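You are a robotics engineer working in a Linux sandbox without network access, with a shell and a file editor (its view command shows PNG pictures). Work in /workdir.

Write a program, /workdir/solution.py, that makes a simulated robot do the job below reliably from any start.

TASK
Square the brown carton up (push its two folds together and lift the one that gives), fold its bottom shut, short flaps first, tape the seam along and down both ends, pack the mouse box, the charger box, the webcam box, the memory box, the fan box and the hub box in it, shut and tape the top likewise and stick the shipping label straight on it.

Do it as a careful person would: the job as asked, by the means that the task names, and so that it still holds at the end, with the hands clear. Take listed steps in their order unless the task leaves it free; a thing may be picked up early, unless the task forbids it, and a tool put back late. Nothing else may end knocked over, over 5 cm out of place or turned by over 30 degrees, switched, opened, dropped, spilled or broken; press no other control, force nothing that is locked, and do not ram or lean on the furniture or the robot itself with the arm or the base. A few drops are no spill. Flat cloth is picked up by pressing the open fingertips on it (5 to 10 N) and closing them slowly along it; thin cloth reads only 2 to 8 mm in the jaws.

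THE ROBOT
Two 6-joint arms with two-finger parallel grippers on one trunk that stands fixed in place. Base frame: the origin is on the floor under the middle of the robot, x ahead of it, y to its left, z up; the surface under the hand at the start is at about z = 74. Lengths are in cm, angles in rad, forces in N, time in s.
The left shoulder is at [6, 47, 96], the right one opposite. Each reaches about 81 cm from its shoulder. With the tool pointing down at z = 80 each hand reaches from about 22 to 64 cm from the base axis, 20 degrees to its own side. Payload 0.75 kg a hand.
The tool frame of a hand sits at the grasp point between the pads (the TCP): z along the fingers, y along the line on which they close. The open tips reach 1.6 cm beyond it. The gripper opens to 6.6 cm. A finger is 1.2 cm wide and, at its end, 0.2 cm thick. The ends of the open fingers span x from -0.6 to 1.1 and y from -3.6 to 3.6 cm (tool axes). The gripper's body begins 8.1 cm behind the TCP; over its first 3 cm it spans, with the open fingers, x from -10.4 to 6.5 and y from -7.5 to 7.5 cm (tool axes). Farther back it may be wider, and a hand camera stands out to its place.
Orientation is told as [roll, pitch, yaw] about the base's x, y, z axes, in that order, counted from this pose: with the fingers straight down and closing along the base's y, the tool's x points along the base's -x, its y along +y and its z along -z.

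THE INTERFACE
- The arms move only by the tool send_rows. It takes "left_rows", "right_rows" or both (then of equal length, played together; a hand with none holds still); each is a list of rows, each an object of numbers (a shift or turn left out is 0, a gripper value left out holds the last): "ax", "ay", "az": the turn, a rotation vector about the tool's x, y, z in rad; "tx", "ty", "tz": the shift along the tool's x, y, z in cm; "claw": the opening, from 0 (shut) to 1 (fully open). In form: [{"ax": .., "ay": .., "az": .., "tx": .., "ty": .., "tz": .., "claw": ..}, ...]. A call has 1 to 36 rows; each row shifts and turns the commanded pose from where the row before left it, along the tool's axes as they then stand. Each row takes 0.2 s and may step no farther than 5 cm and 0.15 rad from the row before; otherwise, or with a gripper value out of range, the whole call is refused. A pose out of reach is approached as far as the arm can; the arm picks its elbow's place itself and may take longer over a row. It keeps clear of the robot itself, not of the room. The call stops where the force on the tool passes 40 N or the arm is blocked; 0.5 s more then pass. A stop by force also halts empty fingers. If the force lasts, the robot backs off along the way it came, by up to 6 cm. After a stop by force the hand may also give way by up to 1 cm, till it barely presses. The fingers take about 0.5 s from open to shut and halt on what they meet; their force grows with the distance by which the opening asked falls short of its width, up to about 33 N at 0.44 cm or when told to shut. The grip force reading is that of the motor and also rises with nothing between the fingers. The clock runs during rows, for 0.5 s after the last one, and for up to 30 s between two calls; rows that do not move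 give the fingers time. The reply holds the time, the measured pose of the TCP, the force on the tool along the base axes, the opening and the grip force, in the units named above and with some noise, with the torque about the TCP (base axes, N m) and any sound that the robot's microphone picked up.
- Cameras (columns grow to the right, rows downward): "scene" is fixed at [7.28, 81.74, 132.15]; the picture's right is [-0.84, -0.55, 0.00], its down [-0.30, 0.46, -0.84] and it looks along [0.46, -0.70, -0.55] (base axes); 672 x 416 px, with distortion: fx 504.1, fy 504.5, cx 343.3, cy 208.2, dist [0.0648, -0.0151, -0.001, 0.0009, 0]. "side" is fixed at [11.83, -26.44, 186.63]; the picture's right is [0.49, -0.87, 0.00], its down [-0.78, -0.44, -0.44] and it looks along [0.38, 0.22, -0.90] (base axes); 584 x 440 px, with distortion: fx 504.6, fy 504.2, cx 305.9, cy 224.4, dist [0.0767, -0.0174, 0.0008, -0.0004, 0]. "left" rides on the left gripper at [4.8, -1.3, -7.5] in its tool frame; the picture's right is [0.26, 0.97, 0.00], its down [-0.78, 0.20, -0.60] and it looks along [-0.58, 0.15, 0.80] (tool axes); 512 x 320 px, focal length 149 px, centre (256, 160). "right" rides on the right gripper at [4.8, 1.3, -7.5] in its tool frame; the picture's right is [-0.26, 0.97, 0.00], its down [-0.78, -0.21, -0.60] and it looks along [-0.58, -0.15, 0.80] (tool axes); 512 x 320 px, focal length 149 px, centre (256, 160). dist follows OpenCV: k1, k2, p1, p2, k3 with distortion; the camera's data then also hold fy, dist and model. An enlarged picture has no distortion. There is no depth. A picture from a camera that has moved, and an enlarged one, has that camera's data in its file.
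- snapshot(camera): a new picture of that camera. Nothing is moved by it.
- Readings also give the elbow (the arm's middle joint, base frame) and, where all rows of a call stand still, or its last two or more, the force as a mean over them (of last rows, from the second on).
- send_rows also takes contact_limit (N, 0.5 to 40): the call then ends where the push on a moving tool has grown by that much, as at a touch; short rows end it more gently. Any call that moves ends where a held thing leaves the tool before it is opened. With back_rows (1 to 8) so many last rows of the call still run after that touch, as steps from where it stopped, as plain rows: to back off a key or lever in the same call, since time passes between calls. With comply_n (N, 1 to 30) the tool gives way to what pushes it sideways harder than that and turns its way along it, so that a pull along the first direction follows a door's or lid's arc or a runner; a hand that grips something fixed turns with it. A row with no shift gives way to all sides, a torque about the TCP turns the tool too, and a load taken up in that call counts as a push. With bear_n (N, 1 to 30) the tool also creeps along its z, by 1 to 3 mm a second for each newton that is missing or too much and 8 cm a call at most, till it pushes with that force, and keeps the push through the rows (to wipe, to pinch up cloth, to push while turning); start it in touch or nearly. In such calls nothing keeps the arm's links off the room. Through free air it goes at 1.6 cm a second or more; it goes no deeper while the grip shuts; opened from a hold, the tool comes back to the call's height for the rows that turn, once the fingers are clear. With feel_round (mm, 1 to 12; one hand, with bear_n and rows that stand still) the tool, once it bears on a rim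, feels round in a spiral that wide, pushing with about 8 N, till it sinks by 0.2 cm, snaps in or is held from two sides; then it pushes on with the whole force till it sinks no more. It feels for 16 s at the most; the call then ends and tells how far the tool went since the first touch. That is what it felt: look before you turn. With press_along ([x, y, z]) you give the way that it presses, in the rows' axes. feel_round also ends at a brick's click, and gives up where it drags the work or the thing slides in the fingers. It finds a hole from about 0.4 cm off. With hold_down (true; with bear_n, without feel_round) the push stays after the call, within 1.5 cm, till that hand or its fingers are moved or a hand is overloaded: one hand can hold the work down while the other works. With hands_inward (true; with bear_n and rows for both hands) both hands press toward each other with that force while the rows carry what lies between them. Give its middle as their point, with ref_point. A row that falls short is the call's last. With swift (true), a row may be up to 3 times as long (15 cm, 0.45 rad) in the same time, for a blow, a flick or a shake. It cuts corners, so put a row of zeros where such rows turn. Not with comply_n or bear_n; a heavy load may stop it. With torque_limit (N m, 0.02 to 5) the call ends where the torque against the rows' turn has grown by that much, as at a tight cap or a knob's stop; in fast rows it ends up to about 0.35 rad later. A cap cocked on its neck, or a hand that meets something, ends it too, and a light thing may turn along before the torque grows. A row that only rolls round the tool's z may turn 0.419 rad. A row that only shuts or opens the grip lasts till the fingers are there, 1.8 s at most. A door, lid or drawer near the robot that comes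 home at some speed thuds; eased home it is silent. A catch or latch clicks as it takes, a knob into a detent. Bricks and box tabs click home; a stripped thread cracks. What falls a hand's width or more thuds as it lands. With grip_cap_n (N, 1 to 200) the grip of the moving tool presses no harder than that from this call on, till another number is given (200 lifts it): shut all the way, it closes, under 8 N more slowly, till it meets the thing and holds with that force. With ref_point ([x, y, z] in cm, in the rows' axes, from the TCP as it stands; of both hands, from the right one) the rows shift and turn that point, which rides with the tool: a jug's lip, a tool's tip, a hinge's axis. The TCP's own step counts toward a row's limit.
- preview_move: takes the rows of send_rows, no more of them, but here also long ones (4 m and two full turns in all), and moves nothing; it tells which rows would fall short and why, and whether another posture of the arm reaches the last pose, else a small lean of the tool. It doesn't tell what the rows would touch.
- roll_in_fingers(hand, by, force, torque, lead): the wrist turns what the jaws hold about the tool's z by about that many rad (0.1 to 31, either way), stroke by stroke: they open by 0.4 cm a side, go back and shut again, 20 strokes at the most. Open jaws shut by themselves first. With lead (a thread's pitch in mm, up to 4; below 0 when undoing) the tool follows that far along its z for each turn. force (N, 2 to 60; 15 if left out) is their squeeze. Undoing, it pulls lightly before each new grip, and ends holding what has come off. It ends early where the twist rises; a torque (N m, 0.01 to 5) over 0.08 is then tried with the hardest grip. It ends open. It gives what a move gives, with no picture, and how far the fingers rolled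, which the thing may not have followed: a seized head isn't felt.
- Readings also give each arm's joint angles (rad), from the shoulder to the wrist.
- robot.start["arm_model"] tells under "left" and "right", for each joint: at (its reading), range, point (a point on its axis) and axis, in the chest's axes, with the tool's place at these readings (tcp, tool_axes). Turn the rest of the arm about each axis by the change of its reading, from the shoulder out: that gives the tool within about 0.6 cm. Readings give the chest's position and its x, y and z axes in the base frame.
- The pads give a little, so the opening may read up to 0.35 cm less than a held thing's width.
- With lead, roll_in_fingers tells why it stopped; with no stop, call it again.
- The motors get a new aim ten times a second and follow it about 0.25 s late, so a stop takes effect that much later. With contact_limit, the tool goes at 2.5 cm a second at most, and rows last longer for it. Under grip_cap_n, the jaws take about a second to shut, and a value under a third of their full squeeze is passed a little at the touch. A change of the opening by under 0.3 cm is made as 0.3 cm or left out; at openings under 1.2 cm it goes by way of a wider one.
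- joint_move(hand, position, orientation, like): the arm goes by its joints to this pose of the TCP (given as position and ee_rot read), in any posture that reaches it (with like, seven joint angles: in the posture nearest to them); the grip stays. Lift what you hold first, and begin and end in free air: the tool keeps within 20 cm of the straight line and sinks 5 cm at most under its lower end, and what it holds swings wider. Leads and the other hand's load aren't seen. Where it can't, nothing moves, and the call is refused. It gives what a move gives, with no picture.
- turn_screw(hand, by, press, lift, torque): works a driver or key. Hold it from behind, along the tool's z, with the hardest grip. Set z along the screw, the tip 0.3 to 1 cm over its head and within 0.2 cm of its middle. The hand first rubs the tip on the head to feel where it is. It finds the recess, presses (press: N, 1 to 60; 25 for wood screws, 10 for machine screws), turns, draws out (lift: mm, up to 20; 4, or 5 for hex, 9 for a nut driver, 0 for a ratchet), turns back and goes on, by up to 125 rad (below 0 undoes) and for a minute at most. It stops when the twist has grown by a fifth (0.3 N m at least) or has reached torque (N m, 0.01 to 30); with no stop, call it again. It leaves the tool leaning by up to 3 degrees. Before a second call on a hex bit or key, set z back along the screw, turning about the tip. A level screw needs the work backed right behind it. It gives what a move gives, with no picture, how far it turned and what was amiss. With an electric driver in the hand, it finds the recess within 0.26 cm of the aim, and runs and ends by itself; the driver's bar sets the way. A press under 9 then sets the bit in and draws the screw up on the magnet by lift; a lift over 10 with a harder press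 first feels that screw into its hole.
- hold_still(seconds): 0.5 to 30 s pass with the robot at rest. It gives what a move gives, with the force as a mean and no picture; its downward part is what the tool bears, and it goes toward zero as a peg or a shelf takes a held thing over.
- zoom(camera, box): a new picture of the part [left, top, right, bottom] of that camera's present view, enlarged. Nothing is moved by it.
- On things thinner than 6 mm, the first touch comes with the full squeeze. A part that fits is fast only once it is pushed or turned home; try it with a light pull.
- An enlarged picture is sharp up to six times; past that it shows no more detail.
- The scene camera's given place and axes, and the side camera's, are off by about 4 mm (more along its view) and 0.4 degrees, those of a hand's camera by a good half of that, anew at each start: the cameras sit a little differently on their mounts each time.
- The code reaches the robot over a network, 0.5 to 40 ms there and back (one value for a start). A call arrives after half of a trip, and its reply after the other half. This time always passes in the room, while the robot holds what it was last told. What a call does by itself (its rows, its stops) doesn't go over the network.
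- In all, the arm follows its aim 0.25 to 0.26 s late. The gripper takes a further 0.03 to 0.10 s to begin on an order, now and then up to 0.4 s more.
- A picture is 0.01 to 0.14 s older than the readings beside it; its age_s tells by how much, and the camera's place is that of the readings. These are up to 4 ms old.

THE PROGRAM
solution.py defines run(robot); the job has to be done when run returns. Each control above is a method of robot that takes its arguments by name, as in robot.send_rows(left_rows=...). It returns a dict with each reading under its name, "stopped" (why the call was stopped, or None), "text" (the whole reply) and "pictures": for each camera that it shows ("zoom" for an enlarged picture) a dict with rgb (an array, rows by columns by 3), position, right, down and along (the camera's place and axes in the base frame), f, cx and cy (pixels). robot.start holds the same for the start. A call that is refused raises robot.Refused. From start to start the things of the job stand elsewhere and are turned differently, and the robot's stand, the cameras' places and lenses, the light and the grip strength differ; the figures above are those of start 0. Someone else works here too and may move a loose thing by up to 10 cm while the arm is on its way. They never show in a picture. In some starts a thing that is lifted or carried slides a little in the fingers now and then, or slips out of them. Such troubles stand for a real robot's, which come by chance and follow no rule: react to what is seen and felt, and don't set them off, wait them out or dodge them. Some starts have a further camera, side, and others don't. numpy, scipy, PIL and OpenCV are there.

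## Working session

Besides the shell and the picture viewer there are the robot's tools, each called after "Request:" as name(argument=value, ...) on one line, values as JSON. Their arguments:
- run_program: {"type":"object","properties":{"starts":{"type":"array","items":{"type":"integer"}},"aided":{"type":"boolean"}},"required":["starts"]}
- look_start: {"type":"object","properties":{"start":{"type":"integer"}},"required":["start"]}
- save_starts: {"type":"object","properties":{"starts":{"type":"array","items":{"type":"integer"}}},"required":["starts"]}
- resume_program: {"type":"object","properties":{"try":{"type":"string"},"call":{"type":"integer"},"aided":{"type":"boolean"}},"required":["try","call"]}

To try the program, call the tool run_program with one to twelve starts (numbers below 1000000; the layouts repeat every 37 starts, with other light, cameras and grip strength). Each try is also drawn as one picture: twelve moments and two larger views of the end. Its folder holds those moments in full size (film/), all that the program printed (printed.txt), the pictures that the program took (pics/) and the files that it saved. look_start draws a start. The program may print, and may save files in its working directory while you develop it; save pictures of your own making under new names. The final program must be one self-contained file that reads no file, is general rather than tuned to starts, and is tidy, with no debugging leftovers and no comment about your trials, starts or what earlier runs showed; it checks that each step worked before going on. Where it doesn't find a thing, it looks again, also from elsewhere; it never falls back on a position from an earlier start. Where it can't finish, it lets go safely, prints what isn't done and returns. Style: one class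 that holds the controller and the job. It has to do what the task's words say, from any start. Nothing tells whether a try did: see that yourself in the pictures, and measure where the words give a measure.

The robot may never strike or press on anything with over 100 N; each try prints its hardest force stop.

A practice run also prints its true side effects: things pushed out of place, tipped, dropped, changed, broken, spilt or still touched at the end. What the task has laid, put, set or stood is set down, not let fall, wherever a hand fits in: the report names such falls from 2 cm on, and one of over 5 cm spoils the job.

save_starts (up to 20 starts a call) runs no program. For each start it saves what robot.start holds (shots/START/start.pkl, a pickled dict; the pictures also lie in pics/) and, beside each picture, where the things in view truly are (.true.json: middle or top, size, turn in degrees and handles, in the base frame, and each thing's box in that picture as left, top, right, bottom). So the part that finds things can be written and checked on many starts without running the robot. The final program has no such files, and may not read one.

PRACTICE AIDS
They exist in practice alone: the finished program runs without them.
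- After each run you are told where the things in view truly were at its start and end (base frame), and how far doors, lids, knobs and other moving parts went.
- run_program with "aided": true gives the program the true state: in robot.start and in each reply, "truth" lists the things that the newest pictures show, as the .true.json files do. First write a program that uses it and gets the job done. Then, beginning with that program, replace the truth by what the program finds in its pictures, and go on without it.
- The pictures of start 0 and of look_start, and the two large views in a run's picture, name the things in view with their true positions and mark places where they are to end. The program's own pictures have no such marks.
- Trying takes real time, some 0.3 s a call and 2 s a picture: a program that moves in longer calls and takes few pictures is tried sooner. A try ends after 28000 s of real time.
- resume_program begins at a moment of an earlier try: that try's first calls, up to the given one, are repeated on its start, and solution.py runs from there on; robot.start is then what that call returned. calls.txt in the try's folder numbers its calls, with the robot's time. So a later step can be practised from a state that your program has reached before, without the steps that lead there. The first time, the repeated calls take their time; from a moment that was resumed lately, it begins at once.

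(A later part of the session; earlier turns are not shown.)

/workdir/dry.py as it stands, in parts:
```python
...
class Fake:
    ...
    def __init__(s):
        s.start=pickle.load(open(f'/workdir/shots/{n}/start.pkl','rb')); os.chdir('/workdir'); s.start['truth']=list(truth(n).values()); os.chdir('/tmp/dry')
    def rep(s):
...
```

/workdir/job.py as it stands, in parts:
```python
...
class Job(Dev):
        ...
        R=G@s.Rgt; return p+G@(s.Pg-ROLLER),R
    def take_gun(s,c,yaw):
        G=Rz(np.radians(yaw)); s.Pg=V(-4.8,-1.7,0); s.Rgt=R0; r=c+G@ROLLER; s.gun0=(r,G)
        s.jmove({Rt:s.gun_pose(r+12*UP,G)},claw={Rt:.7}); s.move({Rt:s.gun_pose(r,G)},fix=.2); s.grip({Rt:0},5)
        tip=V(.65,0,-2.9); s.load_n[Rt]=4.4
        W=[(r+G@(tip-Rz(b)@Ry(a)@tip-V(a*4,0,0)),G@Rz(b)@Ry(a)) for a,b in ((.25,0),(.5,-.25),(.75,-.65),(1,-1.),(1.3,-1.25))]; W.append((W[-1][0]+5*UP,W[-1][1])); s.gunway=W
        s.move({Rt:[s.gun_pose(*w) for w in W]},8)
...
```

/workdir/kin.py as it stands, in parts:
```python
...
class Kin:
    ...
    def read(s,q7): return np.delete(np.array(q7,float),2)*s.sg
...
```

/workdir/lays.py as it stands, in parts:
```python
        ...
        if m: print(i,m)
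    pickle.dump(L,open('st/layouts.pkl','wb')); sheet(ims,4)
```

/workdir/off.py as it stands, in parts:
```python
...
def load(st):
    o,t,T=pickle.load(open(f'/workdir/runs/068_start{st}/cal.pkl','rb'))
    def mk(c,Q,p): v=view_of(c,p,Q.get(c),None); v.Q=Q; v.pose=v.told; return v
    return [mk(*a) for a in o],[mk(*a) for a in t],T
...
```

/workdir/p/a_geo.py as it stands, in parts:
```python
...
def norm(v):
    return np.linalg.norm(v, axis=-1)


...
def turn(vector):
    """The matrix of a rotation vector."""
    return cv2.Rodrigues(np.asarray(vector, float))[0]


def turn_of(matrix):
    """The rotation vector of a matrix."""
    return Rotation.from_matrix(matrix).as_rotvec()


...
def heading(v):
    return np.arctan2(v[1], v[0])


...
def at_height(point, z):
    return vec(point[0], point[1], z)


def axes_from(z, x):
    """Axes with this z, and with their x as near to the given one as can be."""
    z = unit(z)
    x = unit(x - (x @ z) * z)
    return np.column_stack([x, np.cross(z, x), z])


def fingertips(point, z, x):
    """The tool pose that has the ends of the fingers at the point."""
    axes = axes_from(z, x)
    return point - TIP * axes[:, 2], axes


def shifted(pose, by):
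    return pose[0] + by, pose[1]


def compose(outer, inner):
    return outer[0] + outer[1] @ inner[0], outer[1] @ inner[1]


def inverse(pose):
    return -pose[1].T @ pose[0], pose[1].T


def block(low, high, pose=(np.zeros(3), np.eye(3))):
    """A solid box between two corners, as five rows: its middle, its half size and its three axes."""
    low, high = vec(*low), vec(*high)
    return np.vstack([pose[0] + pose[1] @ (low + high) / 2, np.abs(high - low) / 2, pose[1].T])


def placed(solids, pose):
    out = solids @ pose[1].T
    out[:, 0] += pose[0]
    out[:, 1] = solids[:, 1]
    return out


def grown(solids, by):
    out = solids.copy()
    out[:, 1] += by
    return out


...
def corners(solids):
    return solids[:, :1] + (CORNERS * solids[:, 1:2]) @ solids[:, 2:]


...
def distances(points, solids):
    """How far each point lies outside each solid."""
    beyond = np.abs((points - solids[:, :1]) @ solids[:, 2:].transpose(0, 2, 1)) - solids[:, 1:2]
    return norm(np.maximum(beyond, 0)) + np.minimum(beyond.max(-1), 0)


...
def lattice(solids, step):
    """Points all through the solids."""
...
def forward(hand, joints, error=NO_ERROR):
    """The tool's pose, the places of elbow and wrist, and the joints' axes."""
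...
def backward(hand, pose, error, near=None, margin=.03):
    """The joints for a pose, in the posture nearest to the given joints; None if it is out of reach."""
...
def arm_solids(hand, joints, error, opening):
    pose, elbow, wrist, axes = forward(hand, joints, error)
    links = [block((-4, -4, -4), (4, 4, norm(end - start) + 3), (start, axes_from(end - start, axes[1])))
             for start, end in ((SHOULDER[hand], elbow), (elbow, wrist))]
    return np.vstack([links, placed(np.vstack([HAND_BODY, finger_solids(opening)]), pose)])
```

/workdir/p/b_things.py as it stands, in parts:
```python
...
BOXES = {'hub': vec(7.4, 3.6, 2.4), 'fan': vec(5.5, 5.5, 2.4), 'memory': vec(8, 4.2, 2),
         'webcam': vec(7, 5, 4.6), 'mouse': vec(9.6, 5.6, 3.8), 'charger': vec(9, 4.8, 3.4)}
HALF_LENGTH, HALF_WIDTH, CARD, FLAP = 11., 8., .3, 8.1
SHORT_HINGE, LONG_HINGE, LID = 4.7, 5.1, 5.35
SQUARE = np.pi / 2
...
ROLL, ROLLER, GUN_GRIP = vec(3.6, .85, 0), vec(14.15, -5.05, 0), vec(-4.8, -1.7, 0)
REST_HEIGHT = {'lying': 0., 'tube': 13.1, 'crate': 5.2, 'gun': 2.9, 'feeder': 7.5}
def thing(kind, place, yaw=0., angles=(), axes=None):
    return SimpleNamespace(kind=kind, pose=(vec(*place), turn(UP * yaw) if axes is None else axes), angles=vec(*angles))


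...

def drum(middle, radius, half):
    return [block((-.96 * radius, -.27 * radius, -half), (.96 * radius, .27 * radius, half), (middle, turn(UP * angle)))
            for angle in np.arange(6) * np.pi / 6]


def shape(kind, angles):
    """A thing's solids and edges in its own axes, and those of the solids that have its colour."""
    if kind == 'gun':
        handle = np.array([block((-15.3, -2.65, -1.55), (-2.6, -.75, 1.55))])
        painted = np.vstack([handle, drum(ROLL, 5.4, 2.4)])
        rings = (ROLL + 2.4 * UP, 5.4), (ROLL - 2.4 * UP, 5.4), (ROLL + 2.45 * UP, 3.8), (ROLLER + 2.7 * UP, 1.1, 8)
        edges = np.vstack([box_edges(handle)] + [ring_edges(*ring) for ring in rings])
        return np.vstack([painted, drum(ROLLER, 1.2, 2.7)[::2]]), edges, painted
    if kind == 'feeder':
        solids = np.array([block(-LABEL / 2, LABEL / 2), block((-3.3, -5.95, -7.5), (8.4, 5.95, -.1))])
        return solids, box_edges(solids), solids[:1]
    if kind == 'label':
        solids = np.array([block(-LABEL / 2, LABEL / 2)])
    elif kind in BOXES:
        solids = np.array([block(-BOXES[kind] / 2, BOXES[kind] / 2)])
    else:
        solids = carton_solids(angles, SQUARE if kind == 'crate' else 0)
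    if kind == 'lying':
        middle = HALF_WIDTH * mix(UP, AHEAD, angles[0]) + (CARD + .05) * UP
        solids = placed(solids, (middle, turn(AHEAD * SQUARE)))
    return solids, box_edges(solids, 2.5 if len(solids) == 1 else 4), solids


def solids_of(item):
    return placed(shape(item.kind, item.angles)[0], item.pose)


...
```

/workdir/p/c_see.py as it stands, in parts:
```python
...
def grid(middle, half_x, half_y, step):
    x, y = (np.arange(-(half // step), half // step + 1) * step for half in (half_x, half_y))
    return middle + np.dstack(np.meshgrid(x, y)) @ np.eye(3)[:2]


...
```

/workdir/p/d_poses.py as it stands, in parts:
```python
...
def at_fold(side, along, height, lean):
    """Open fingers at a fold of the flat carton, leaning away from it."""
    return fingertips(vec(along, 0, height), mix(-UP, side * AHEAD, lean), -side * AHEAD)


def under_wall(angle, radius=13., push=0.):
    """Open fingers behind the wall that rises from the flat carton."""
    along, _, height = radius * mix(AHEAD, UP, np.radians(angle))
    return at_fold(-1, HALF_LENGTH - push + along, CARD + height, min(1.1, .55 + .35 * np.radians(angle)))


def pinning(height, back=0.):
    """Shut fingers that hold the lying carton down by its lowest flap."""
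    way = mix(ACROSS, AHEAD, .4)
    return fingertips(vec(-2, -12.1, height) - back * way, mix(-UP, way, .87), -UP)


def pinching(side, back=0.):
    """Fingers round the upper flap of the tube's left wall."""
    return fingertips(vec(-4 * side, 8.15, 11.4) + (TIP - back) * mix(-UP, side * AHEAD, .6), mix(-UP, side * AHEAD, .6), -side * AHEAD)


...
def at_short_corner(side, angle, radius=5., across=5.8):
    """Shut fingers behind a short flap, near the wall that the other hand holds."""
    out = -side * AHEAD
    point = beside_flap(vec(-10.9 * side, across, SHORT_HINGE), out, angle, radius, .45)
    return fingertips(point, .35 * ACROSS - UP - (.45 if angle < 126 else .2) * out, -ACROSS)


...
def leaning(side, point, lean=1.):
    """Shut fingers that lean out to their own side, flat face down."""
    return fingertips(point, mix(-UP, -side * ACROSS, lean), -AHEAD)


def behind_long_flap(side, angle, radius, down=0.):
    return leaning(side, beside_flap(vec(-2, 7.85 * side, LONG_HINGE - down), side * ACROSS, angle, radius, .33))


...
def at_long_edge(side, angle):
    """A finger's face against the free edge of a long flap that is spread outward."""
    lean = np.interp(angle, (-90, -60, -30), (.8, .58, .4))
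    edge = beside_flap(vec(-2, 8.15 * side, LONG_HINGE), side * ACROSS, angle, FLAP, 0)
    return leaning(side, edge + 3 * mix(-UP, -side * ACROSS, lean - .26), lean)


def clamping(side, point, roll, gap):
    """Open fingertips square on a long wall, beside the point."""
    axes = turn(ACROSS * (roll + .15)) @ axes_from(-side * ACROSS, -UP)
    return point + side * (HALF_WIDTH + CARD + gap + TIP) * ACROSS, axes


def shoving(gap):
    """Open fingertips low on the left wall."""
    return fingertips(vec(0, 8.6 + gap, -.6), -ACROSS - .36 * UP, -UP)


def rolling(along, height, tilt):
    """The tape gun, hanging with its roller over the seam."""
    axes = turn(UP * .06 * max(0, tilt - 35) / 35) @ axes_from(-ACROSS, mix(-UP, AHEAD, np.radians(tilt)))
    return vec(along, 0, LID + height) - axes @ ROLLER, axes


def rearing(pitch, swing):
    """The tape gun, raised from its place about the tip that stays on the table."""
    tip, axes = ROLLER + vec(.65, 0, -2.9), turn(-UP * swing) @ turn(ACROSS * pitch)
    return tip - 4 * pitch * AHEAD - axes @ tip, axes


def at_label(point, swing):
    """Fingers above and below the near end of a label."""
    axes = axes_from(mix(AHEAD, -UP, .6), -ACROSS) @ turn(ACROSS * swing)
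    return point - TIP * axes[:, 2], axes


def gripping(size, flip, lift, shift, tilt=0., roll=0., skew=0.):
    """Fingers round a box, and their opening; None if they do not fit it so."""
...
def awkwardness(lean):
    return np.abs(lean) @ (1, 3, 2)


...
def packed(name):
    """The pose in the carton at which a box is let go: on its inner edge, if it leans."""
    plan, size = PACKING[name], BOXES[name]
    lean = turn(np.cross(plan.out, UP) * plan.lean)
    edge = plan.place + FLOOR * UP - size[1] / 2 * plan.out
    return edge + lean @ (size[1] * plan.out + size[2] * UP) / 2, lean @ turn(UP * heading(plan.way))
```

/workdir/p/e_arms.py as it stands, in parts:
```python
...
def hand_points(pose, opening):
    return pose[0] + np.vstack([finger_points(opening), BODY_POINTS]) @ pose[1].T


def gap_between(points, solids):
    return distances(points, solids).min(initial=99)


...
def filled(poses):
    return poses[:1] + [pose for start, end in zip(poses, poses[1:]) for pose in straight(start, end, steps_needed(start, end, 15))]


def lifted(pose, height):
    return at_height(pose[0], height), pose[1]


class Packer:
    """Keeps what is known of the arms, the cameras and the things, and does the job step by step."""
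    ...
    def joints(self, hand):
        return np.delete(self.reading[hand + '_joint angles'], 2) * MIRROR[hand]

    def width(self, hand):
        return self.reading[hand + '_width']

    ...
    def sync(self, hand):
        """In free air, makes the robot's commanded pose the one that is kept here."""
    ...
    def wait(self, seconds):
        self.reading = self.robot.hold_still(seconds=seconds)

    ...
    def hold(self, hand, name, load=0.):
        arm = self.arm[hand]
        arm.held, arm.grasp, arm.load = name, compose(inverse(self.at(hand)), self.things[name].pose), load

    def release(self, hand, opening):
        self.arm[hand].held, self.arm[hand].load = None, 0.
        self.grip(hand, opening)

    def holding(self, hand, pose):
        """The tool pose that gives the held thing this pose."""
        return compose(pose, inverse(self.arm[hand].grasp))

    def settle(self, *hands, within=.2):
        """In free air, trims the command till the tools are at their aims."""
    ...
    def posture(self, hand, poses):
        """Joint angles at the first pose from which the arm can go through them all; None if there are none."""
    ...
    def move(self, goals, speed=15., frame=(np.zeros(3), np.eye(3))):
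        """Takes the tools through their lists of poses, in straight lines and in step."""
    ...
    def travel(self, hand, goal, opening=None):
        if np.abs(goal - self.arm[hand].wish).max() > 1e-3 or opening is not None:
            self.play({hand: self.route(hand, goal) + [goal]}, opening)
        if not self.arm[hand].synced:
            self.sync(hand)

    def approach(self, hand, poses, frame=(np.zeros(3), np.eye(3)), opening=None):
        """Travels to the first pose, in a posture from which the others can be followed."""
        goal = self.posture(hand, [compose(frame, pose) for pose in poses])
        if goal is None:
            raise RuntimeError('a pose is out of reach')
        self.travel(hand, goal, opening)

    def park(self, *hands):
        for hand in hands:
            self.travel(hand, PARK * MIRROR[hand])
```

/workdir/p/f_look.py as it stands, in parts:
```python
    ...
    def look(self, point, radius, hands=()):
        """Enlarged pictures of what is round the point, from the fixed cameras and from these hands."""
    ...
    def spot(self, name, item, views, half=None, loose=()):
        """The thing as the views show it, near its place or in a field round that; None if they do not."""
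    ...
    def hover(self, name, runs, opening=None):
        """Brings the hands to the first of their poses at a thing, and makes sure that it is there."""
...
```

```bash
cd /workdir && cat > p/g_job.py <<'E'
    # ------------------------------------------------------------ the boxes

    def lay_out_work(self):
        """Chooses the places where the carton is opened, stood up and taped, clear of the tape gun."""
        gun = solids_of(self.things['gun'])
        edge = corners(gun)[..., 1].max()
        self.stand_place, self.tape_place = vec(38.3, max(0, edge + 14.5), 0), vec(38, max(-6, edge + 10), 0)
        for y in max(9, edge + 31) + np.arange(10):
            self.flat_place = vec(43, y, TABLE), turn(UP * np.radians(-100))
            if gap_between(hand_points(compose(self.flat_place, at_fold(-1, 28.5, .1, .55)), FULL_OPENING), gun) > 1:
                break

    def work_room(self):
        """The room that the carton and the left hand need."""
        return np.array([block((0, -90, 70), (110, self.flat_place[0][1] + 19, 99)), block((28, 0, 78), (44, 47, 99))])

    def room_for(self, hand, pose, opening, others):
        """How much room the hand has at a box, up to 1 cm; below zero if it cannot get there."""
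        if self.posture(hand, [shifted(pose, 7 * UP), pose]) is None:
            return -1
        points = hand_points(pose, opening)
        return min(1, gap_between(points, others), points[-len(BODY_POINTS):, 2].min() - TABLE - .5)

    def best_grasp(self, hand, name):
        """The cost, the pose in the box's axes and the opening of the best way to take a box."""
        item, size, others, best = self.things[name], BOXES[name], self.solids(name), (9, None, None)
        for lean, flip in itertools.product(LEANS, range(4)):
            if awkwardness(lean) >= best[0]:
                break
            for shift in {0, -np.sign(lean[0]) * (size[flip % 2] / 2 - 1.6)}:
                way = gripping(size, flip, .5, shift, *lean)
                room = self.room_for(hand, compose(item.pose, way[0]), way[1], others) if way else -1
                cost = awkwardness(lean) + .02 * abs(shift) + 2 * (1 - room)
                if room > .1 and cost < best[0]:
                    best = cost, *way
        return best

    def packing_grasp(self, name, pose):
        """The box's pose, turned so that it can be taken for packing, and how it is taken; None if it cannot."""
        plan, size, names = PACKING[name], BOXES[name], list(PACKING)
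        grasp, opening = gripping(size, 2, plan.lift, plan.shift)
        others = self.solids(*names[:names.index(name) + 1])
        poses = [compose(pose, (0 * UP, turn(UP * SQUARE * flip))) for flip in range(0, 4, 1 if size[0] == size[1] else 2)]
        rooms = [self.room_for(LEFT, compose(pose, grasp), opening, others) for pose in poses]
        return (poses[np.argmax(rooms)], grasp, opening) if max(rooms) > .4 else None

    def in_the_way(self, name):
        item = self.things[name]
        return gap_between(lattice(solids_of(item), 2), self.work_room()) < 0 or not self.packing_grasp(name, item.pose)

    def free_places(self, name):
        """Poses on the table where the box is out of the way and can be taken for packing."""
        size, found = BOXES[name], []
        others = np.vstack([self.solids(name), grown(self.work_room(), -2)])
        places = grid(vec(46, 45, TABLE + size[2] / 2), 13.5, 15, 1.5).reshape(-1, 3)
        for yaw in np.radians(np.arange(0, 180, 30)):
            points = lattice(solids_of(thing(name, 0 * UP, yaw)), 2.5)
            gaps = distances((places[:, None] + points).reshape(-1, 3), others).min(0).reshape(len(places), -1).min(1)
            found += [(abs(gap - 3) - .02 * place[1], place, yaw) for gap, place in zip(gaps, places) if gap > 2.2]
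        for _, place, yaw in sorted(found, key=lambda entry: entry[0]):
            if self.packing_grasp(name, (place, turn(UP * yaw))):
                yield from ((place, turn(UP * angle)) for angle in (yaw, yaw + np.pi))

    def handover_places(self, name):
        """Poses on top of the flat carton where the left hand can take over a box from the right one."""
        carton = self.things['carton'].pose
        places = [compose(carton, (vec(u, v, 1.15 + BOXES[name][2] / 2), np.eye(3)))[0] for u in range(0, 17, 2) for v in (-4, 0, 4)]
        for place in sorted(places, key=lambda place: norm(place[:2] - (40, 4))):
            yield from ((place, turn(UP * yaw)) for yaw in np.radians(np.arange(0, 360, 30)))

    def take_box(self, hand, name, grasp, opening):
        frame = self.hover(name, {hand: [shifted(grasp, 7 * UP), grasp]}, opening)
        if self.room_for(hand, compose(frame, grasp), opening, self.solids(name)) < -.1:
            raise RuntimeError(f'there is no room for the fingers at the {name} box')
        self.move({hand: [shifted(grasp, 3 * UP)]}, 10, frame)
        self.settle(hand)
        self.move({hand: [grasp]}, 6, frame)
        if norm(self.lag(hand)) > .9:
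            raise RuntimeError(f'the fingers do not get round the {name} box')
        self.grip(hand, 0)
        place, axes = compose(inverse(self.at(hand)), frame)
        across = np.abs(axes[1, :2]).argmax()
        if abs(self.width(hand) + .1 - BOXES[name][across]) > .45:
            raise RuntimeError(f'the {name} box is not in the fingers')
        aligned = turn(np.cross(axes[:, across], ACROSS * np.sign(axes[1, across]))) @ axes
        self.things[name].pose = compose(self.at(hand), (place * (1, 0, 1), aligned))
        self.hold(hand, name, 1.)
        self.move({hand: [shifted(self.aim(hand), 7 * UP)]}, 12)

    def set_box_down(self, hand):
        """Sets the held box down out of the way, or within the reach of the left hand."""
        name = self.arm[hand].held
        opening, others = min(FULL_OPENING, self.width(hand) + 1.5), self.solids(name)
        for place in self.free_places(name) if hand == LEFT else self.handover_places(name):
            pose = self.holding(hand, place)
            if self.room_for(hand, pose, opening, others) > .3:
                break
        else:
            raise RuntimeError(f'there is no free place for the {name} box')
        self.approach(hand, [shifted(pose, 7 * UP), pose])
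        self.move({hand: [shifted(pose, 2 * UP)]}, 10)
        self.settle(hand, within=.3)
        self.move({hand: [pose]}, 4)
        self.release(hand, opening)
        self.things[name].pose = place
        self.move({hand: [shifted(pose, 7 * UP)]}, 12)
        self.find(name, [hand])

    def move_box(self, names):
        """Moves the one of these boxes that is easiest to take."""
        for hand in HANDS:
            name, (_, grasp, opening) = min(((name, self.best_grasp(hand, name)) for name in names), key=lambda entry: entry[1][0])
            if grasp:
                self.park(*(other for other in HANDS if other != hand))
                self.take_box(hand, name, grasp, opening)
                return self.set_box_down(hand)
        raise RuntimeError(f'neither hand can take the {names[0]} box')

    def make_room(self):
        for _ in range(2 * len(BOXES)):
            names = [name for name in BOXES if self.in_the_way(name)]
            if not names:
                return
            self.move_box(names)
        raise RuntimeError('the boxes are still in the way')

    def pack(self, name):
        plan = PACKING[name]
        self.park(RIGHT)
        if not self.packing_grasp(name, self.find(name).pose):
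            self.move_box([name])
        self.things[name].pose, grasp, opening = self.packing_grasp(name, self.things[name].pose)
        self.take_box(LEFT, name, grasp, opening)
        carton, planned = self.things['carton'].pose, compose(packed(name), grasp)
        height = CARRYING_HEIGHT - carton[0][2]
        over = lifted(shifted(planned, plan.aside * ACROSS), height)
        entry = vec(over[0][0] / 2, 19, height), over[1]
        self.approach(LEFT, [entry, over, planned], carton)
        carton = self.find('carton', [LEFT]).pose
        self.move({LEFT: [over]}, 15, carton)
        self.gauge(LEFT, vec(.7, .05, .7, .02, .15, .02))
        slid = self.arm[LEFT].grasp[0] - inverse(grasp)[0]
        if norm(slid) > 1.2 or norm(turn_of(self.arm[LEFT].grasp[1] @ grasp[1])) > .2:
            raise RuntimeError(f'the {name} box has slid in the fingers')
        goal = shifted(planned, -planned[1] @ slid)
        above = shifted(goal, (5.6 if plan.aside else 4) * UP)
        self.move({LEFT: [shifted(above, plan.aside * ACROSS)]}, 10, carton)
        self.settle(LEFT, within=.15)
        self.move({LEFT: [above, goal]}, 4, carton)
        if self.lag(LEFT)[2] > 1.2:
            raise RuntimeError(f'the {name} box does not go down into the carton')
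        self.release(LEFT, self.width(LEFT) + .9)
        self.things[name].pose = compose(carton, (plan.place + (FLOOR + BOXES[name][2] / 2) * UP, turn(UP * heading(plan.way))))
        self.move({LEFT: [lifted(goal, height)]}, 10, carton)
        self.check_packed(name)
        self.move({LEFT: [entry]}, 15, carton)

    def check_packed(self, name):
        item = self.things[name]
        match = self.spot(name, item, self.look(item.pose[0], 9, [LEFT]))
        if match:
            item.pose = match.pose

    # ------------------------------------------------------------ squaring the carton up

    def drag_carton(self):
        """Slides the flat carton, under the fingertips, to where both hands have room at its folds."""
        for _ in range(5):
            start, end = self.things['carton'].pose, self.flat_place
            if norm(start[0] - end[0]) < 1.5 and norm(turn_of(start[1] @ end[1].T)) < .08:
                return
            between = start[0] + (end[0] - start[0]) * ACROSS, start[1]
            touches = (fingertips(vec(u, v, 1.), -UP, x) for _, u, v in sorted((np.hypot(u - 8, v), u, v) for u in range(-8, 9, 2)
                                                                            for v in range(-10, 9, 2)) for x in (-ACROSS, ACROSS))
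            for touch in touches:
                run = [compose(frame, shifted(touch, rise * UP)) for frame, rise in ((start, 6), (start, 0), (between, 0), (end, 0), (end, 6))]
                if min(pose[0][0] for pose in run) > min(32, start[0][0]) and self.posture(LEFT, run) is not None:
                    break
            self.travel(LEFT, self.posture(LEFT, run), FULL_OPENING)
            start = self.hover('carton', {LEFT: [shifted(touch, 6 * UP), touch]})
            pressed = shifted(touch, -1.3 * UP)
            self.move({LEFT: [shifted(touch, 1.5 * UP)]}, 10, start)
            self.move({LEFT: [pressed]}, 3, start)
            self.move({LEFT: [compose(between, pressed), compose(end, pressed)]}, 4)
            self.move({LEFT: [shifted(touch, 6 * UP)]}, 6, end)
            self.things['carton'].pose = end
            self.find('carton', [LEFT])
        raise RuntimeError('the flat carton does not come along')

    def break_open(self):
        """Pushes the two folds together and lifts the right one."""
        self.drag_carton()
        frame = self.hover('carton', {LEFT: [at_fold(1, -12.5, 7, .35), at_fold(1, -11, .2, .35)],
                                      RIGHT: [at_fold(-1, 28.5, 7, .55), at_fold(-1, 28.5, .1, .55), under_wall(75)]}, FULL_OPENING)
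        self.move({LEFT: [at_fold(1, -12.5, 1, .35)], RIGHT: [at_fold(-1, 28.5, 1, .55)]}, 8, frame)
        self.settle(*HANDS)
        self.move({LEFT: [at_fold(1, -12.3, .2, .35), at_fold(1, -11, .1, .35)],
                   RIGHT: [at_fold(-1, 28.3, .1, .55), at_fold(-1, 25, .1, .55)]}, 3, frame)
        self.move({RIGHT: [at_fold(-1, 24.5, 3.5, .55), at_fold(-1, 21.5, 4.5, .55)]}, 2, frame)
        rise = (25, 15, 2.7), (35, 14.5, 1.7), (45, 14, 1.2), (55, 14, .7), (65, 14, .7), (78, 14, .7)
        self.move({LEFT: [at_fold(1, -11, 1 + angle / 78, max(.35, np.radians(angle - 38))) for angle, _, _ in rise],
                   RIGHT: [under_wall(*step) for step in rise]}, 4, frame)
        self.wait(4)
        self.move({RIGHT: [under_wall(angle, 14) for angle in (60, 45, 30, 15)]}, 5, frame)
        self.move({LEFT: [at_fold(1, -14, 5, .6), at_fold(1, -16, 14, .5)]}, 10, frame)
        self.things['carton'].angles[0] = np.radians(58)
        if self.find('carton', HANDS, [0]).angles[0] > np.radians(78):
            raise RuntimeError('neither fold gives')

    def square_up(self):
        if self.things['carton'].angles[0] > np.radians(78):
            self.break_open()
        frame = self.hover('carton', {LEFT: [pinning(8, 3), pinning(0)]}, 0)
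        self.move({LEFT: [pinning(4, 2), pinning(2)]}, 8, frame)
        self.settle(LEFT, within=.3)
        self.move({LEFT: [pinning(-.2)]}, 3, frame)
        push = 138.
        for _ in range(5):
            begin = 80 - np.degrees(self.things['carton'].angles[0])
            sweep = [under_wall(angle) for angle in np.linspace(begin, push, 16)]
            self.approach(RIGHT, sweep, frame)
            self.move({RIGHT: sweep}, 8, frame)
            self.wait(6)
            self.move({RIGHT: [under_wall(angle) for angle in np.linspace(push, 65, 10)]}, 8, frame)
            self.things['carton'].angles[0] = np.radians(3)
            carton = self.find('carton', [RIGHT], [0])
            frame, lacking = carton.pose, np.degrees(carton.angles[0])
            if lacking < 2.5:
                break
            push += min(lacking, 6)
        else:
            raise RuntimeError('the carton does not stay square')
        self.move({LEFT: [pinning(2), pinning(6, 5)], RIGHT: [under_wall(55), under_wall(50, 22)]}, 8, frame)
        place, axes = compose(frame, lying_middle(carton.angles[0]))
        self.things['carton'] = thing('tube', place, 0, carton.angles, axes)

    # ------------------------------------------------------------ folding

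    def pinch(self, hand):
        """Takes the tube by the flap of its left wall."""
        side = SIDE[hand]
        frame = self.hover('carton', {hand: [pinching(side, 7), pinching(side)]}, 4.6)
        self.move({hand: [pinching(side, 4)]}, 10, frame)
        self.settle(hand)
        self.move({hand: [pinching(side)]}, 6, frame)
        self.grip(hand, 0)
        if not .1 < self.width(hand) < .6:
            raise RuntimeError('the flap is not in the fingers')
        self.hold(hand, 'carton')

    def let_go_of_flap(self, hand):
        self.release(hand, 4.6)
        self.move({hand: [compose(self.aim(hand), (-9 * UP, np.eye(3)))]}, 10)

    def carry_tube(self, hand, poses):
        self.move({hand: [compose(pose, pinching(SIDE[hand])) for pose in poses[:-1]]}, 8)
        self.move({hand: [compose(poses[-1], pinching(SIDE[hand]))]}, 4)

    def stand_up(self):
        self.park(RIGHT)
        self.pinch(LEFT)
        place, axes = self.things['carton'].pose
        standing = self.stand_place + (TABLE + REST_HEIGHT['tube'] + .1) * UP, turn(-UP * SQUARE)
        self.carry_tube(LEFT, [(place + 5 * UP, axes), (place + 10 * UP, axes @ turn(-.5 * AHEAD)), shifted(standing, 4 * UP), standing])
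        self.let_go_of_flap(LEFT)
        self.things['carton'].pose = shifted(standing, -.1 * UP)
        self.find('carton', [LEFT], [0])

    def fold_short_flap(self, hand):
        """Bends a short flap of the tube in, so far that it stays shut, while the other hand holds the tube."""
        side, index = SIDE[hand], 2 if hand == LEFT else 1
        out = -side * AHEAD
        start = shifted(at_short_corner(side, 0, 6.8, 6.55), 1.5 * out)
        for push in 155, 160, 164:
            sweep = [at_short_corner(side, *step) for step in ((50, 6.3), (70, 5.5), (90,), (115,), (135,), (push,))]
            frame = self.things['carton'].pose
            self.approach(hand, [shifted(start, 6 * UP + 1.5 * out), start] + sweep, frame, 0)
            self.move({hand: [start]}, 12, frame)
            self.settle(hand)
            self.move({hand: [at_short_corner(side, angle, 6.8, 6.55) for angle in (0, 25)]}, 3, frame)
            self.move({hand: sweep}, 8, frame)
            self.wait(12)
            self.move({hand: [at_short_corner(side, *step) for step in ((120,), (90,), (40,), (15, 12))]}, 10, frame)
            self.things['carton'].angles[index] = np.radians(87)
            if self.find('carton', [hand], [0, index]).angles[index] > np.radians(82):
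                return
        raise RuntimeError('a short flap does not stay down')

    def fold_bottom_short_flaps(self):
        for holder, folder in (LEFT, RIGHT), (RIGHT, LEFT):
            self.pinch(holder)
            self.fold_short_flap(folder)
            if holder == LEFT:
                self.let_go_of_flap(LEFT)
                self.park(LEFT)
        self.park(LEFT)
        place = self.things['carton'].pose[0]
        poses = [(place + 1.5 * UP, turn(UP * np.radians(yaw))) for yaw in (-90, -120, -150, -180)]
        end = at_height(self.tape_place, TABLE + REST_HEIGHT['tube']), poses[-1][1]
        self.carry_tube(RIGHT, poses + [shifted(end, 1.5 * UP), end])
        self.let_go_of_flap(RIGHT)
        self.things['carton'] = thing('tube', end[0], 0, self.things['carton'].angles[[0, 2, 1, 4, 3]])
        self.find('carton', [RIGHT], [0])

    def close_long_flaps(self):
        """Folds the long flaps down from both sides; the left hand stays across the seam."""
        carton = self.things['carton']
        if carton.angles[3] < -.5:
            runs = {hand: [shifted(at_long_edge(side, -90), 3 * side * ACROSS + rise * UP) for rise in (9, 0)]
                    + [at_long_edge(side, angle) for angle in (-90, -75, -60, -45, -30, -15, 0)] for hand, side in SIDE.items()}
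        else:
            runs = {hand: [shifted(behind_long_flap(side, 0, 5), vec(0, out * side, rise)) for out, rise in ((4, 8), (1.5, 0))]
                    for hand, side in SIDE.items()}
        angles = 5, 15, 30, 45, 60, 75, 90
        runs[LEFT] += [behind_long_flap(1, angle, 5 + angle / 90, angle / 120) for angle in angles]
        runs[RIGHT] += [behind_long_flap(-1, angle, 5 - angle / 200, angle / 50) for angle in angles]
        frame = self.hover('carton', runs, 0)
        self.move({hand: run[1:2] for hand, run in runs.items()}, 10, frame)
        self.settle(*HANDS)
        self.move({hand: run[2:] for hand, run in runs.items()}, 5.5, frame)
        self.move({LEFT: [behind_long_flap(1, 90, radius, .3) for radius in (7.5, 9.2)]}, 3, frame)
        self.move({LEFT: [behind_long_flap(1, 90, 9.2, 2.3)], RIGHT: [behind_long_flap(-1, 90, 4.5, -1)]}, 3, frame)
        self.move({RIGHT: [behind_long_flap(-1, 90, -7.5, -8)]}, 15, frame)
        self.things['carton'].angles[1:] = SQUARE
        if self.find('carton', [RIGHT], [0, 3, 4]).angles[3:].min() < np.radians(80):
            raise RuntimeError('the long flaps do not shut')

    def clamp_and_turn(self, start, end, height):
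        """Takes the carton between the fingertips of both hands and tips it a quarter turn toward the robot."""
        def both(*steps):
            return {hand: [clamping(side, *step) for step in steps] for hand, side in SIDE.items()}

        self.move(both((start, SQUARE, 3), (start, SQUARE, 1)))
        self.settle(*HANDS)
        self.move(both((start, SQUARE, -.6)), 3)
        self.move(both((at_height(start, height), SQUARE, -.6), (at_height(end, height), 0, -.6)), 8)
        self.move(both((end, 0, -.6)), 5)
        self.move(both((end, 0, 3)), 4)

    def turn_over(self):
        grip, crate = vec(2, 0, .7), at_height(PACKING_PLACE, TABLE + REST_HEIGHT['crate'])
        frame = self.hover('carton', {hand: [clamping(side, grip + 10 * UP, SQUARE, 5), clamping(side, grip, SQUARE, 0), clamping(side, grip, 0, 0)]
                                      for hand, side in SIDE.items()}, 5.3)
        halfway = at_height((crate + frame[0]) / 2 + 2 * AHEAD, 87.2)
        self.clamp_and_turn(compose(frame, (grip, np.eye(3)))[0], halfway, 95)
        again = halfway + 3.9 * AHEAD
        self.move({hand: [clamping(side, again, roll, 3) for roll in (0, SQUARE)] for hand, side in SIDE.items()})
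        end = crate + vec(-2, 0, 3.3)
        self.clamp_and_turn(again, end, 92)
        self.move({hand: [clamping(side, end + 16 * UP, 0, 8)] for hand, side in SIDE.items()})
        self.things['carton'] = thing('crate', crate, 0, np.zeros(5))
        self.find('carton', HANDS)

    def bend_flaps(self, pose_at, angles, seconds, leave):
        """Bends two opposite flaps of the open carton with both hands, and holds them till they have set."""
        runs = {hand: [shifted(pose_at(side, angles[0]), 7 * UP)] + [pose_at(side, angle) for angle in angles] for hand, side in SIDE.items()}
        frame = self.hover('carton', runs, 0)
        self.move({hand: run[1:2] for hand, run in runs.items()}, 12, frame)
        self.settle(*HANDS)
        self.move({hand: run[2:] for hand, run in runs.items()}, 6, frame)
        self.wait(seconds)
        self.move({hand: [pose_at(side, angle) for angle in leave] + [shifted(pose_at(side, leave[-1] * .75), 8 * UP)]
                   for hand, side in SIDE.items()}, 8, frame)

    def spread_long_flaps(self):
        self.bend_flaps(inside_long_flap, np.linspace(15, -150, 12), 4, (-110, -85, -60))
        self.things['carton'].angles[3:] = -SQUARE
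        self.find('carton', HANDS, [3, 4])

    def fold_top_short_flaps(self):
        for name in BOXES:
            self.things.pop(name, None)
        self.bend_flaps(at_short_middle, np.linspace(-15, 149, 9), 15, (85, 60))
        self.things['carton'].angles[1:3] = np.radians(87)
        self.find('carton', HANDS, [1, 2])

    def shove_to_tape_place(self):
        self.park(RIGHT)
        frame = self.hover('carton', {LEFT: [shifted(shoving(12), 12 * UP), shoving(12), shoving(-10)]}, FULL_OPENING)
        end = vec(frame[0][0], self.tape_place[1], frame[0][2]), np.eye(3)
        self.move({LEFT: [shoving(12), shoving(1)]}, 10, frame)
        self.settle(LEFT)
        self.move({LEFT: [compose(frame, shoving(0)), compose(end, shoving(0))]}, 4)
        self.move({LEFT: [shoving(12), shifted(shoving(12), 12 * UP)]}, 10, end)
        self.things['carton'].pose = end
        self.find('carton', [LEFT])

    # ------------------------------------------------------------ tape and label

    def take_gun(self):
        """Takes the gun by its handle and rears it up, so that it hangs from the fingers."""
        grasp = GUN_GRIP, DOWNWARD
        swings = (.25, 0), (.5, .25), (.75, .65), (1, 1), (1.3, 1.25)
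        rise = [rearing(*step) for step in swings] + [shifted(rearing(*swings[-1]), 5 * UP)]
        home = self.hover('gun', {RIGHT: [shifted(grasp, 10 * UP), grasp] + [compose(pose, grasp) for pose in rise]}, 4.6)
        self.move({RIGHT: [shifted(grasp, 4 * UP)]}, 12, home)
        self.settle(RIGHT)
        self.move({RIGHT: [grasp]}, 6, home)
        self.settle(RIGHT)
        self.grip(RIGHT, 0)
        if abs(self.width(RIGHT) - 1.9) > .4:
            raise RuntimeError('the tape gun is not in the fingers')
        self.hold(RIGHT, 'gun', 4.4)
        self.gun_way = [home] + [compose(home, pose) for pose in rise]
        self.move_gun(self.gun_way[1:], 8)

    def move_gun(self, poses, speed, frame=(np.zeros(3), np.eye(3))):
        self.move({RIGHT: [self.holding(RIGHT, pose) for pose in poses]}, speed, frame)

    def gauge_gun(self):
        self.gauge(RIGHT, vec(.6, .15, .6, .04, .15, .1))

    def put_gun_back(self):
        self.move_gun([lifted(self.gun_way[-1], max(self.things['gun'].pose[0][2], self.gun_way[-1][0][2]))], 10)
        self.gauge_gun()
        self.move_gun(self.gun_way[::-1], 8)
        self.release(RIGHT, 4.6)
        self.things['gun'].pose = self.gun_way[0]
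        self.move({RIGHT: [shifted(self.aim(RIGHT), 12 * UP)]})
        self.find('gun', [RIGHT])

    def tape_seam(self):
        """Runs the tape up the far end, along the seam and down the near end."""
        def roll(speed, *steps):
            self.move_gun([rolling(*step) for step in steps], speed, frame)

        self.close_long_flaps()
        self.take_gun()
        frame = self.things['carton'].pose
        self.move_gun([shifted(rolling(12, 3, 10), -17 * ACROSS), rolling(13.8, 3, 10)], 10, frame)
        self.gauge_gun()
        frame = self.find('carton').pose
        roll(10, (13.8, 3, 10))
        self.settle(RIGHT)
        roll(6, (13.3, -5, 10))
        roll(2, (7.8, -5, -3), (7.8, -.3, -3))
        for end in (12.5, -.7, 10), (5, -.7, 10):
            roll(4, (12.5, -.3, 8), (12.5, 2.2, 10), (8.5, 2.2, 10))
            roll(2.5, (8.5, -.7, 10), end)
        self.move({LEFT: [leaning(1, vec(-2, across, LID + rise)) for across, rise in ((-1.3, 1.5), (5.5, 1.5), (5.5, -2))]}, 7, frame)
        roll(4, (-10.5, -.7, 10))
        roll(2.5, (-11, .5, 10), (-12.5, 1, 10), (-14, 1, 15))
        roll(8, (-14, 0, 35), (-13, -.7, 68))
        roll(2.5, (-9.3, 0, 68), (-9.3, 2.5, 68), (-9.3, -1.5, 68), (-14, -3, 55))
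        self.gauge_gun()
        roll(5, (-16, -4.5, 35), (-17, 9, 20))
        self.move({LEFT: [leaning(1, vec(-2, 16, LID + 8))]}, 15, frame)
        self.move_gun([shifted(rolling(2, 6, 10), -22 * ACROSS)], 12, frame)
        self.put_gun_back()

    def stick_label(self):
        """Peels the label off its feeder, lays it beside the tape from its far edge on, and wipes it down."""
        self.park(LEFT)
        nip, edge = -4.3 * AHEAD, vec(5.7, -4.05, LID)
        peel = [nip + vec(*step) for step in ((-4, 0, 7), (-3, 0, 0), (0, 0, 0), (0, 0, 1.1), (.7, 0, 3), (2.5, 0, 7), (4, 0, 13))]
        lay = [edge + radius * mix(-AHEAD, UP, np.radians(angle)) for angle, radius in ((55, 12), (47, 9.8), (35, 9.8), (22, 9.7), (11.5, 9.5))]
        for swing in .5, -.5, .8, -.8, .25, -.25:
            run = ([compose(self.things['feeder'].pose, at_label(point, swing)) for point in peel]
                   + [compose(self.things['carton'].pose, at_label(point, swing)) for point in lay])
            if self.posture(RIGHT, run) is not None:
                break
        peel, lay = ([at_label(point, swing) for point in points] for points in (peel, lay))
        feeder = self.hover('feeder', {RIGHT: peel}, 3)
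        self.move({RIGHT: peel[1:2]}, 10, feeder)
        self.settle(RIGHT)
        self.move({RIGHT: peel[2:3]}, 5, feeder)
        self.settle(RIGHT, within=.15)
        self.grip(RIGHT, 0)
        self.move({RIGHT: peel[3:]}, 3, feeder)
        frame = self.find('carton').pose
        self.move({RIGHT: [shifted(lay[0], 4 * UP), lay[0]]}, 10, frame)
        self.settle(RIGHT, within=.15)
        self.move({RIGHT: lay[1:]}, 3, frame)
        self.grip(RIGHT, 1.3)
        self.move({RIGHT: [shifted(lay[-1], way) for way in (vec(-3, 0, .3), vec(-5, 0, 8))]}, 4, frame)
        wipe = [fingertips(edge + vec(along, 0, rise), mix(-UP, AHEAD, .5), -AHEAD)
                for along, rise in ((-.6, 5), (-.6, 1.2), (-.6, -.3), (-11.2, -.3), (-11.2, 6))]
        self.approach(RIGHT, wipe, frame, 4)
        self.move({RIGHT: wipe[1:2]}, 8, frame)
        self.move({RIGHT: wipe[2:]}, 3, frame)

    # ------------------------------------------------------------ the whole job

    def steps(self):
        return [('find the things', self.survey),
                ('set the boxes aside', self.make_room),
                ('square the carton up', self.square_up),
                ('stand it up', self.stand_up),
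                ('fold the short bottom flaps', self.fold_bottom_short_flaps),
                ('shut and tape the bottom', self.tape_seam),
                ('turn the carton over', self.turn_over),
                ('spread its long flaps', self.spread_long_flaps),
                *((f'pack the {name} box', functools.partial(self.pack, name)) for name in PACKING),
                ('fold the short top flaps', self.fold_top_short_flaps),
                ('push the carton to the tape gun', self.shove_to_tape_place),
                ('shut and tape the top', self.tape_seam),
                ('stick the label on', self.stick_label),
                ('take the hands away', functools.partial(self.park, *HANDS))]

    def work(self):
        for hand in HANDS:
            self.sync(hand)
        for _, step in self.steps():
            step()


def run(robot):
    Packer(robot).work()
E
python3 - <<'E'
s=open('/workdir/p/b_things.py').read()
s=s.replace('''        middle = HALF_WIDTH * mix(UP, AHEAD, angles[0]) + (CARD + .05) * UP
        solids = placed(solids, (middle, turn(AHEAD * SQUARE)))
''','''        solids = placed(solids, lying_middle(angles[0]))
''').replace('''def drum(''','''def lying_middle(shear):
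    """The pose of the tube in the axes of the wall that it lies on."""
    return HALF_WIDTH * mix(UP, AHEAD, shear) + (CARD + .05) * UP, turn(AHEAD * SQUARE)


def drum(''')
open('/workdir/p/b_things.py','w').write(s)
E
cat > dry2.py <<'E'
"""ideal robot, known things: reach and clearance of the whole job. python3 dry2.py [layouts]"""
import glob,pickle,sys,time,traceback
exec(''.join(open(f).read() for f in sorted(glob.glob('/workdir/p/[a-z]_*.py'))))
np.set_printoptions(precision=2,suppress=True,linewidth=170)
LAY=pickle.load(open('st/layouts.pkl','rb'))
class Fake:
    class Refused(Exception): pass
    def __init__(s,n): s.start=pickle.load(open(f'/workdir/shots/{n}/start.pkl','rb')); s.n=0; s.rows=0; s.w={h:6.6 for h in HANDS}
    def rep(s):
        s.n+=1; r=dict(s.start)
        for h in HANDS: r[h+'_joint angles']=np.insert(s.p.arm[h].wish*MIRROR[h],2,0); r[h+'_width']=s.w[h]
        return r
    def send_rows(s,**kw):
        for h in HANDS:
            rows=kw.get(h+'_rows')
            if rows and 'claw' in rows[0]:
                s.w[h]=rows[0]['claw']*6.6
                if s.w[h]==0:
                    f=sys._getframe(3); n=f.f_code.co_name
                    if n=='take_box': L=f.f_locals; s.w[h]=BOXES[L['name']][np.abs(L['grasp'][1][:2,1]).argmax()]-.1
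                    if n=='pinch': s.w[h]=.23
                    if n=='take_gun': s.w[h]=1.9
        s.rows+=len(rows or kw['left_rows']); return s.rep()
    def __getattr__(s,k): return lambda **kw: s.rep()
class Dry(Packer):
    def survey(s): s.park(*HANDS); s.things=s.lay; s.lay_out_work()
    def find(s,name,*a): s.robot.n+=2; return s.things[name]
    def gauge(s,*a): pass
    def check_packed(s,*a): pass
    def check_tape(s,*a): pass
    def check_label(s,*a): pass
    def play(s,paths,opening=None):
        f=sys._getframe(1)
        while f.f_code.co_name in('move','move_gun','roll','settle','grip','release','travel','approach','park','hover','carry_tube'): f=f.f_back
        where=f.f_code.co_name
        for i in range(0,max(map(len,paths.values())),2):
            Q={h:paths[h][i] if h in paths else s.arm[h].wish for h in HANDS}
            for h in paths:
                a=s.arm[h]; pose,el,wr,_=forward(h,Q[h]); w=s.width(h); o=RIGHT if h==LEFT else LEFT
                P=hand_points(pose,w); body=P[len(P)-len(BODY_POINTS):]
                G={n:gap_between(P,solids_of(t)) for n,t in s.things.items() if n!=a.held and n!='carton' and not(where=='take_box' and n==f.f_locals['name']) and not(n=='gun' and 'gun' in where) and not(n=='feeder' and 'label' in where) and not (n in BOXES and n==f.f_locals.get('name'))}
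                G['table']=body[:,2].min()-74; G['plat']=min(gap_between(P,PLATFORM),gap_between(np.linspace(el,wr,7),PLATFORM[:1])-4); G['arm']=gap_between(P,arm_solids(o,Q[o],NO_ERROR,s.width(o)))
                if a.held=='gun':
                    gp=lattice(placed(shape('gun',())[0],compose(pose,a.grasp)),3); G['gun-feeder']=gap_between(gp,solids_of(s.things['feeder'])); G['gun-arm']=gap_between(gp,arm_solids(o,Q[o],NO_ERROR,0))
                    if where!='tape_seam': G['gun-carton']=gap_between(np.vstack([gp,P]),solids_of(s.things['carton']))
                    G['torque']=132-1.53*norm((wr-SHOULDER[h])[:2])-.85*norm((pose[0]-SHOULDER[h])[:2])+1
                if where in('pack','take_box','set_box_down','stick_label','take_gun'): G['carton']=gap_between(body,solids_of(s.things['carton']))
                G['q5']=abs(Q[h][4])*5 if sys._getframe(1).f_code.co_name=='move' else 9
                for k,g in G.items():
                    key=(where,h[0],k)
                    if g<min(.5,s.worst.get(key,(9,))[0]): s.worst[key]=g,f.f_lineno
        super().play(paths,opening)
for n in [int(a) for a in sys.argv[1:]] or range(37):
    r=Fake(n); p=r.p=Dry(r); p.lay=LAY[n]; p.worst={}; t=time.time()
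    g=p.lay['gun']; k=0
    if norm(g.pose[0]-(44,-35,76.9))<.01:
        y=corners(solids_of(p.lay['carton']))[...,1].min(); g.pose=vec(44,min(-21,y-8),76.9),np.eye(3)
        while gap_between(lattice(solids_of(g),2),solids_of(p.lay['feeder']))<1: f=p.lay['feeder']; f.pose=shifted(f.pose,-ACROSS)
    try: p.work(); end='ok'
    except Exception as e: end='FAIL %s @ %s'%(e,[f'{x.name}:{x.line[:50]}' for x in traceback.extract_tb(e.__traceback__)[2:4]] if not isinstance(e,RuntimeError) else [f'{x.name}:{x.lineno}' for x in traceback.extract_tb(e.__traceback__)[2:]])
    print(n,end,'y0 %.0f'%p.flat_place[0][1],'calls',r.n,'rows',r.rows,'%.0fs'%(time.time()-t),' '.join('%s/%s/%s:%.1f@%d'%(*k,*v) for k,v in p.worst.items()),flush=True)
E
cat p/[a-z]_*.py > /tmp/all.py; python3 dry2.py 4 0 1
```

```text
4 FAIL the hub box is not in the fingers @ ['make_room:1236', 'move_box:1227', 'take_box:1196'] y0 9 calls 10 rows 55 0s 
0 FAIL the memory box is not in the fingers @ ['make_room:1236', 'move_box:1227', 'take_box:1196'] y0 9 calls 10 rows 52 0s 
1 FAIL the hub box is not in the fingers @ ['make_room:1236', 'move_box:1227', 'take_box:1196'] y0 9 calls 10 rows 60 0s 
```

```bash
cd /workdir && sed -i 's/f=sys._getframe(3); n=/f=sys._getframe(4); n=/' dry2.py && python3 dry2.py 4 0 1
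```

```text
4 FAIL the carton does not stay square @ ['square_up:1344'] y0 9 calls 148 rows 878 5s square_up/l/plat:-0.2@1326
0 FAIL the carton does not stay square @ ['square_up:1344'] y0 9 calls 149 rows 855 5s square_up/l/plat:-0.2@1326
1 FAIL the carton does not stay square @ ['square_up:1344'] y0 9 calls 118 rows 681 3s square_up/l/plat:-0.2@1326
```

```bash
cd /workdir && sed -i "s/angles\[0\] = np.radians(3)/angles[0] = np.radians(2)/; s/self.flat_place = vec(43, y, TABLE)/self.flat_place = vec(44.3, y, TABLE)/" p/g_job.py && cat > ln <<'E'
#!/bin/bash
cat /workdir/p/[a-z]_*.py > /tmp/all.py; for n in "$@"; do sed -n "${n}p" /tmp/all.py | cut -c1-170; done
E
chmod +x ln; python3 dry2.py 4 0 1
```

```text
4 FAIL a pose is out of reach @ ['stand_up:1376', 'carry_tube:1368', 'move:926'] y0 9 calls 132 rows 794 5s square_up/l/plat:-0.1@1345 pinch/l/plat:-0.5@1354
0 FAIL a pose is out of reach @ ['stand_up:1376', 'carry_tube:1368', 'move:926'] y0 10 calls 133 rows 773 5s square_up/l/plat:-0.1@1345 pinch/l/plat:-0.6@1354
1 FAIL a pose is out of reach @ ['stand_up:1376', 'carry_tube:1368', 'move:926'] y0 9 calls 102 rows 597 3s square_up/l/plat:-0.1@1345 pinch/l/plat:-0.5@1354
```

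```bash
cd /workdir && ./ln 1345 1354; cat > t2.py <<'E'
import glob
exec(''.join(open(f).read() for f in sorted(glob.glob('/workdir/p/[a-e]_*.py'))))
np.set_printoptions(precision=2,suppress=True,linewidth=170)
for y0 in (9,18):
  for hand,xs,lean in ((LEFT,1,.6),(LEFT,-1,.6),(LEFT,1,.9),(LEFT,-1,.9),(RIGHT,1,.6),(RIGHT,-1,.6)):
    side=SIDE[hand]; z=mix(-UP,side*AHEAD,lean); g=vec(-4*side,8.15,11.4),axes_from(z,-side*xs*AHEAD)
    place,axes=compose((vec(44.3,y0,74),turn(UP*np.radians(-100))),lying_middle(0))
    st=vec(38.3,0,87.2),turn(-UP*SQUARE)
    run=filled([compose(p,g) for p in [(place,axes),(place+5*UP,axes),(place+10*UP,axes@turn(-.5*AHEAD)),shifted(st,4*UP),st]])
    q=None; Q=[]
    for p in run:
        q=backward(hand,p,NO_ERROR,q,-9)
        if q is None: break
        Q.append(q)
    Q=np.array(Q)
    print(y0,hand,xs,lean,len(Q),len(run),*( (Q[0],Q[-1],Q.min(0)[3:],Q.max(0)[3:]) if len(Q) else ()),'%.1f'%gap_between(hand_points((run[0][0]-7*run[0][1][:,2],run[0][1]),4.6),PLATFORM))
E
python3 t2.py
```

```text
        self.move({LEFT: [pinning(2), pinning(6, 5)], RIGHT: [under_wall(55), under_wall(50, 22)]}, 8, frame)
        frame = self.hover('carton', {hand: [pinching(side, 7), pinching(side)]}, 4.6)
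9 left 1 0.6 20 20 [-0.93  0.46  2.55  2.98  1.44 -1.55] [-0.67  0.58  1.07  5.77  1.14 -5.24] [ 2.98  0.1  -5.31] [ 5.88  1.44 -1.52] 0.5
9 left -1 0.6 20 20 [-0.93  0.46  2.55  2.98  1.44  1.59] [-0.67  0.58  1.07  5.77  1.14 -2.1 ] [ 2.98  0.1  -2.17] [5.88 1.44 1.62] 1.2
9 left 1 0.9 20 20 [-0.67  0.46  2.52 -2.73  1.43 -1.63] [-0.59  0.52  1.33 -0.94  0.94 -4.86] [-2.73  0.54 -4.97] [-0.87  1.43 -1.63] 2.0
9 left -1 0.9 20 20 [-0.67  0.46  2.52 -2.73  1.43  1.51] [-0.59  0.52  1.33 -0.94  0.94 -1.72] [-2.73  0.54 -1.83] [-0.87  1.43  1.51] 3.8
9 right 1 0.6 20 20 [ 1.39  0.81  1.57 -2.03  1.17  0.91] [ 0.67  0.58  1.07  0.51  1.14 -1.04] [-2.03  0.62 -1.04] [0.51 1.25 0.91] -0.3
9 right -1 0.6 20 20 [ 1.39  0.81  1.57 -2.03  1.17 -2.23] [ 0.67  0.58  1.07  0.51  1.14 -4.18] [-2.03  0.62 -4.18] [ 0.51  1.25 -2.23] -0.3
18 left 1 0.6 20 20 [-0.59  0.45  2.76 -2.96  1.64 -1.56] [-0.67  0.58  1.07 -0.51  1.14 -5.24] [-2.96  0.31 -5.31] [-0.46  1.64 -1.56] -2.8
18 left -1 0.6 20 20 [-0.59  0.45  2.76 -2.96  1.64  1.58] [-0.67  0.58  1.07 -0.51  1.14 -2.1 ] [-2.96  0.31 -2.17] [-0.46  1.64  1.58] -2.8
18 left 1 0.9 20 20 [-0.29  0.45  2.67 -2.36  1.55 -1.59] [-0.59  0.52  1.33 -0.94  0.94 -4.86] [-2.36  0.7  -4.97] [-0.87  1.55 -1.59] 1.2
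18 left -1 0.9 20 20 [-0.29  0.45  2.67 -2.36  1.55  1.55] [-0.59  0.52  1.33 -0.94  0.94 -1.72] [-2.36  0.7  -1.83] [-0.87  1.55  1.55] 3.8
18 right 1 0.6 20 20 [ 1.42  1.07  1.01 -1.88  1.08  0.59] [ 0.67  0.58  1.07  0.51  1.14 -1.04] [-1.88  0.77 -1.04] [0.51 1.25 0.59] -0.3
18 right -1 0.6 20 20 [ 1.42  1.07  1.01 -1.88  1.08 -2.56] [ 0.67  0.58  1.07  0.51  1.14 -4.18] [-1.88  0.77 -4.18] [ 0.51  1.25 -2.56] -0.3
```

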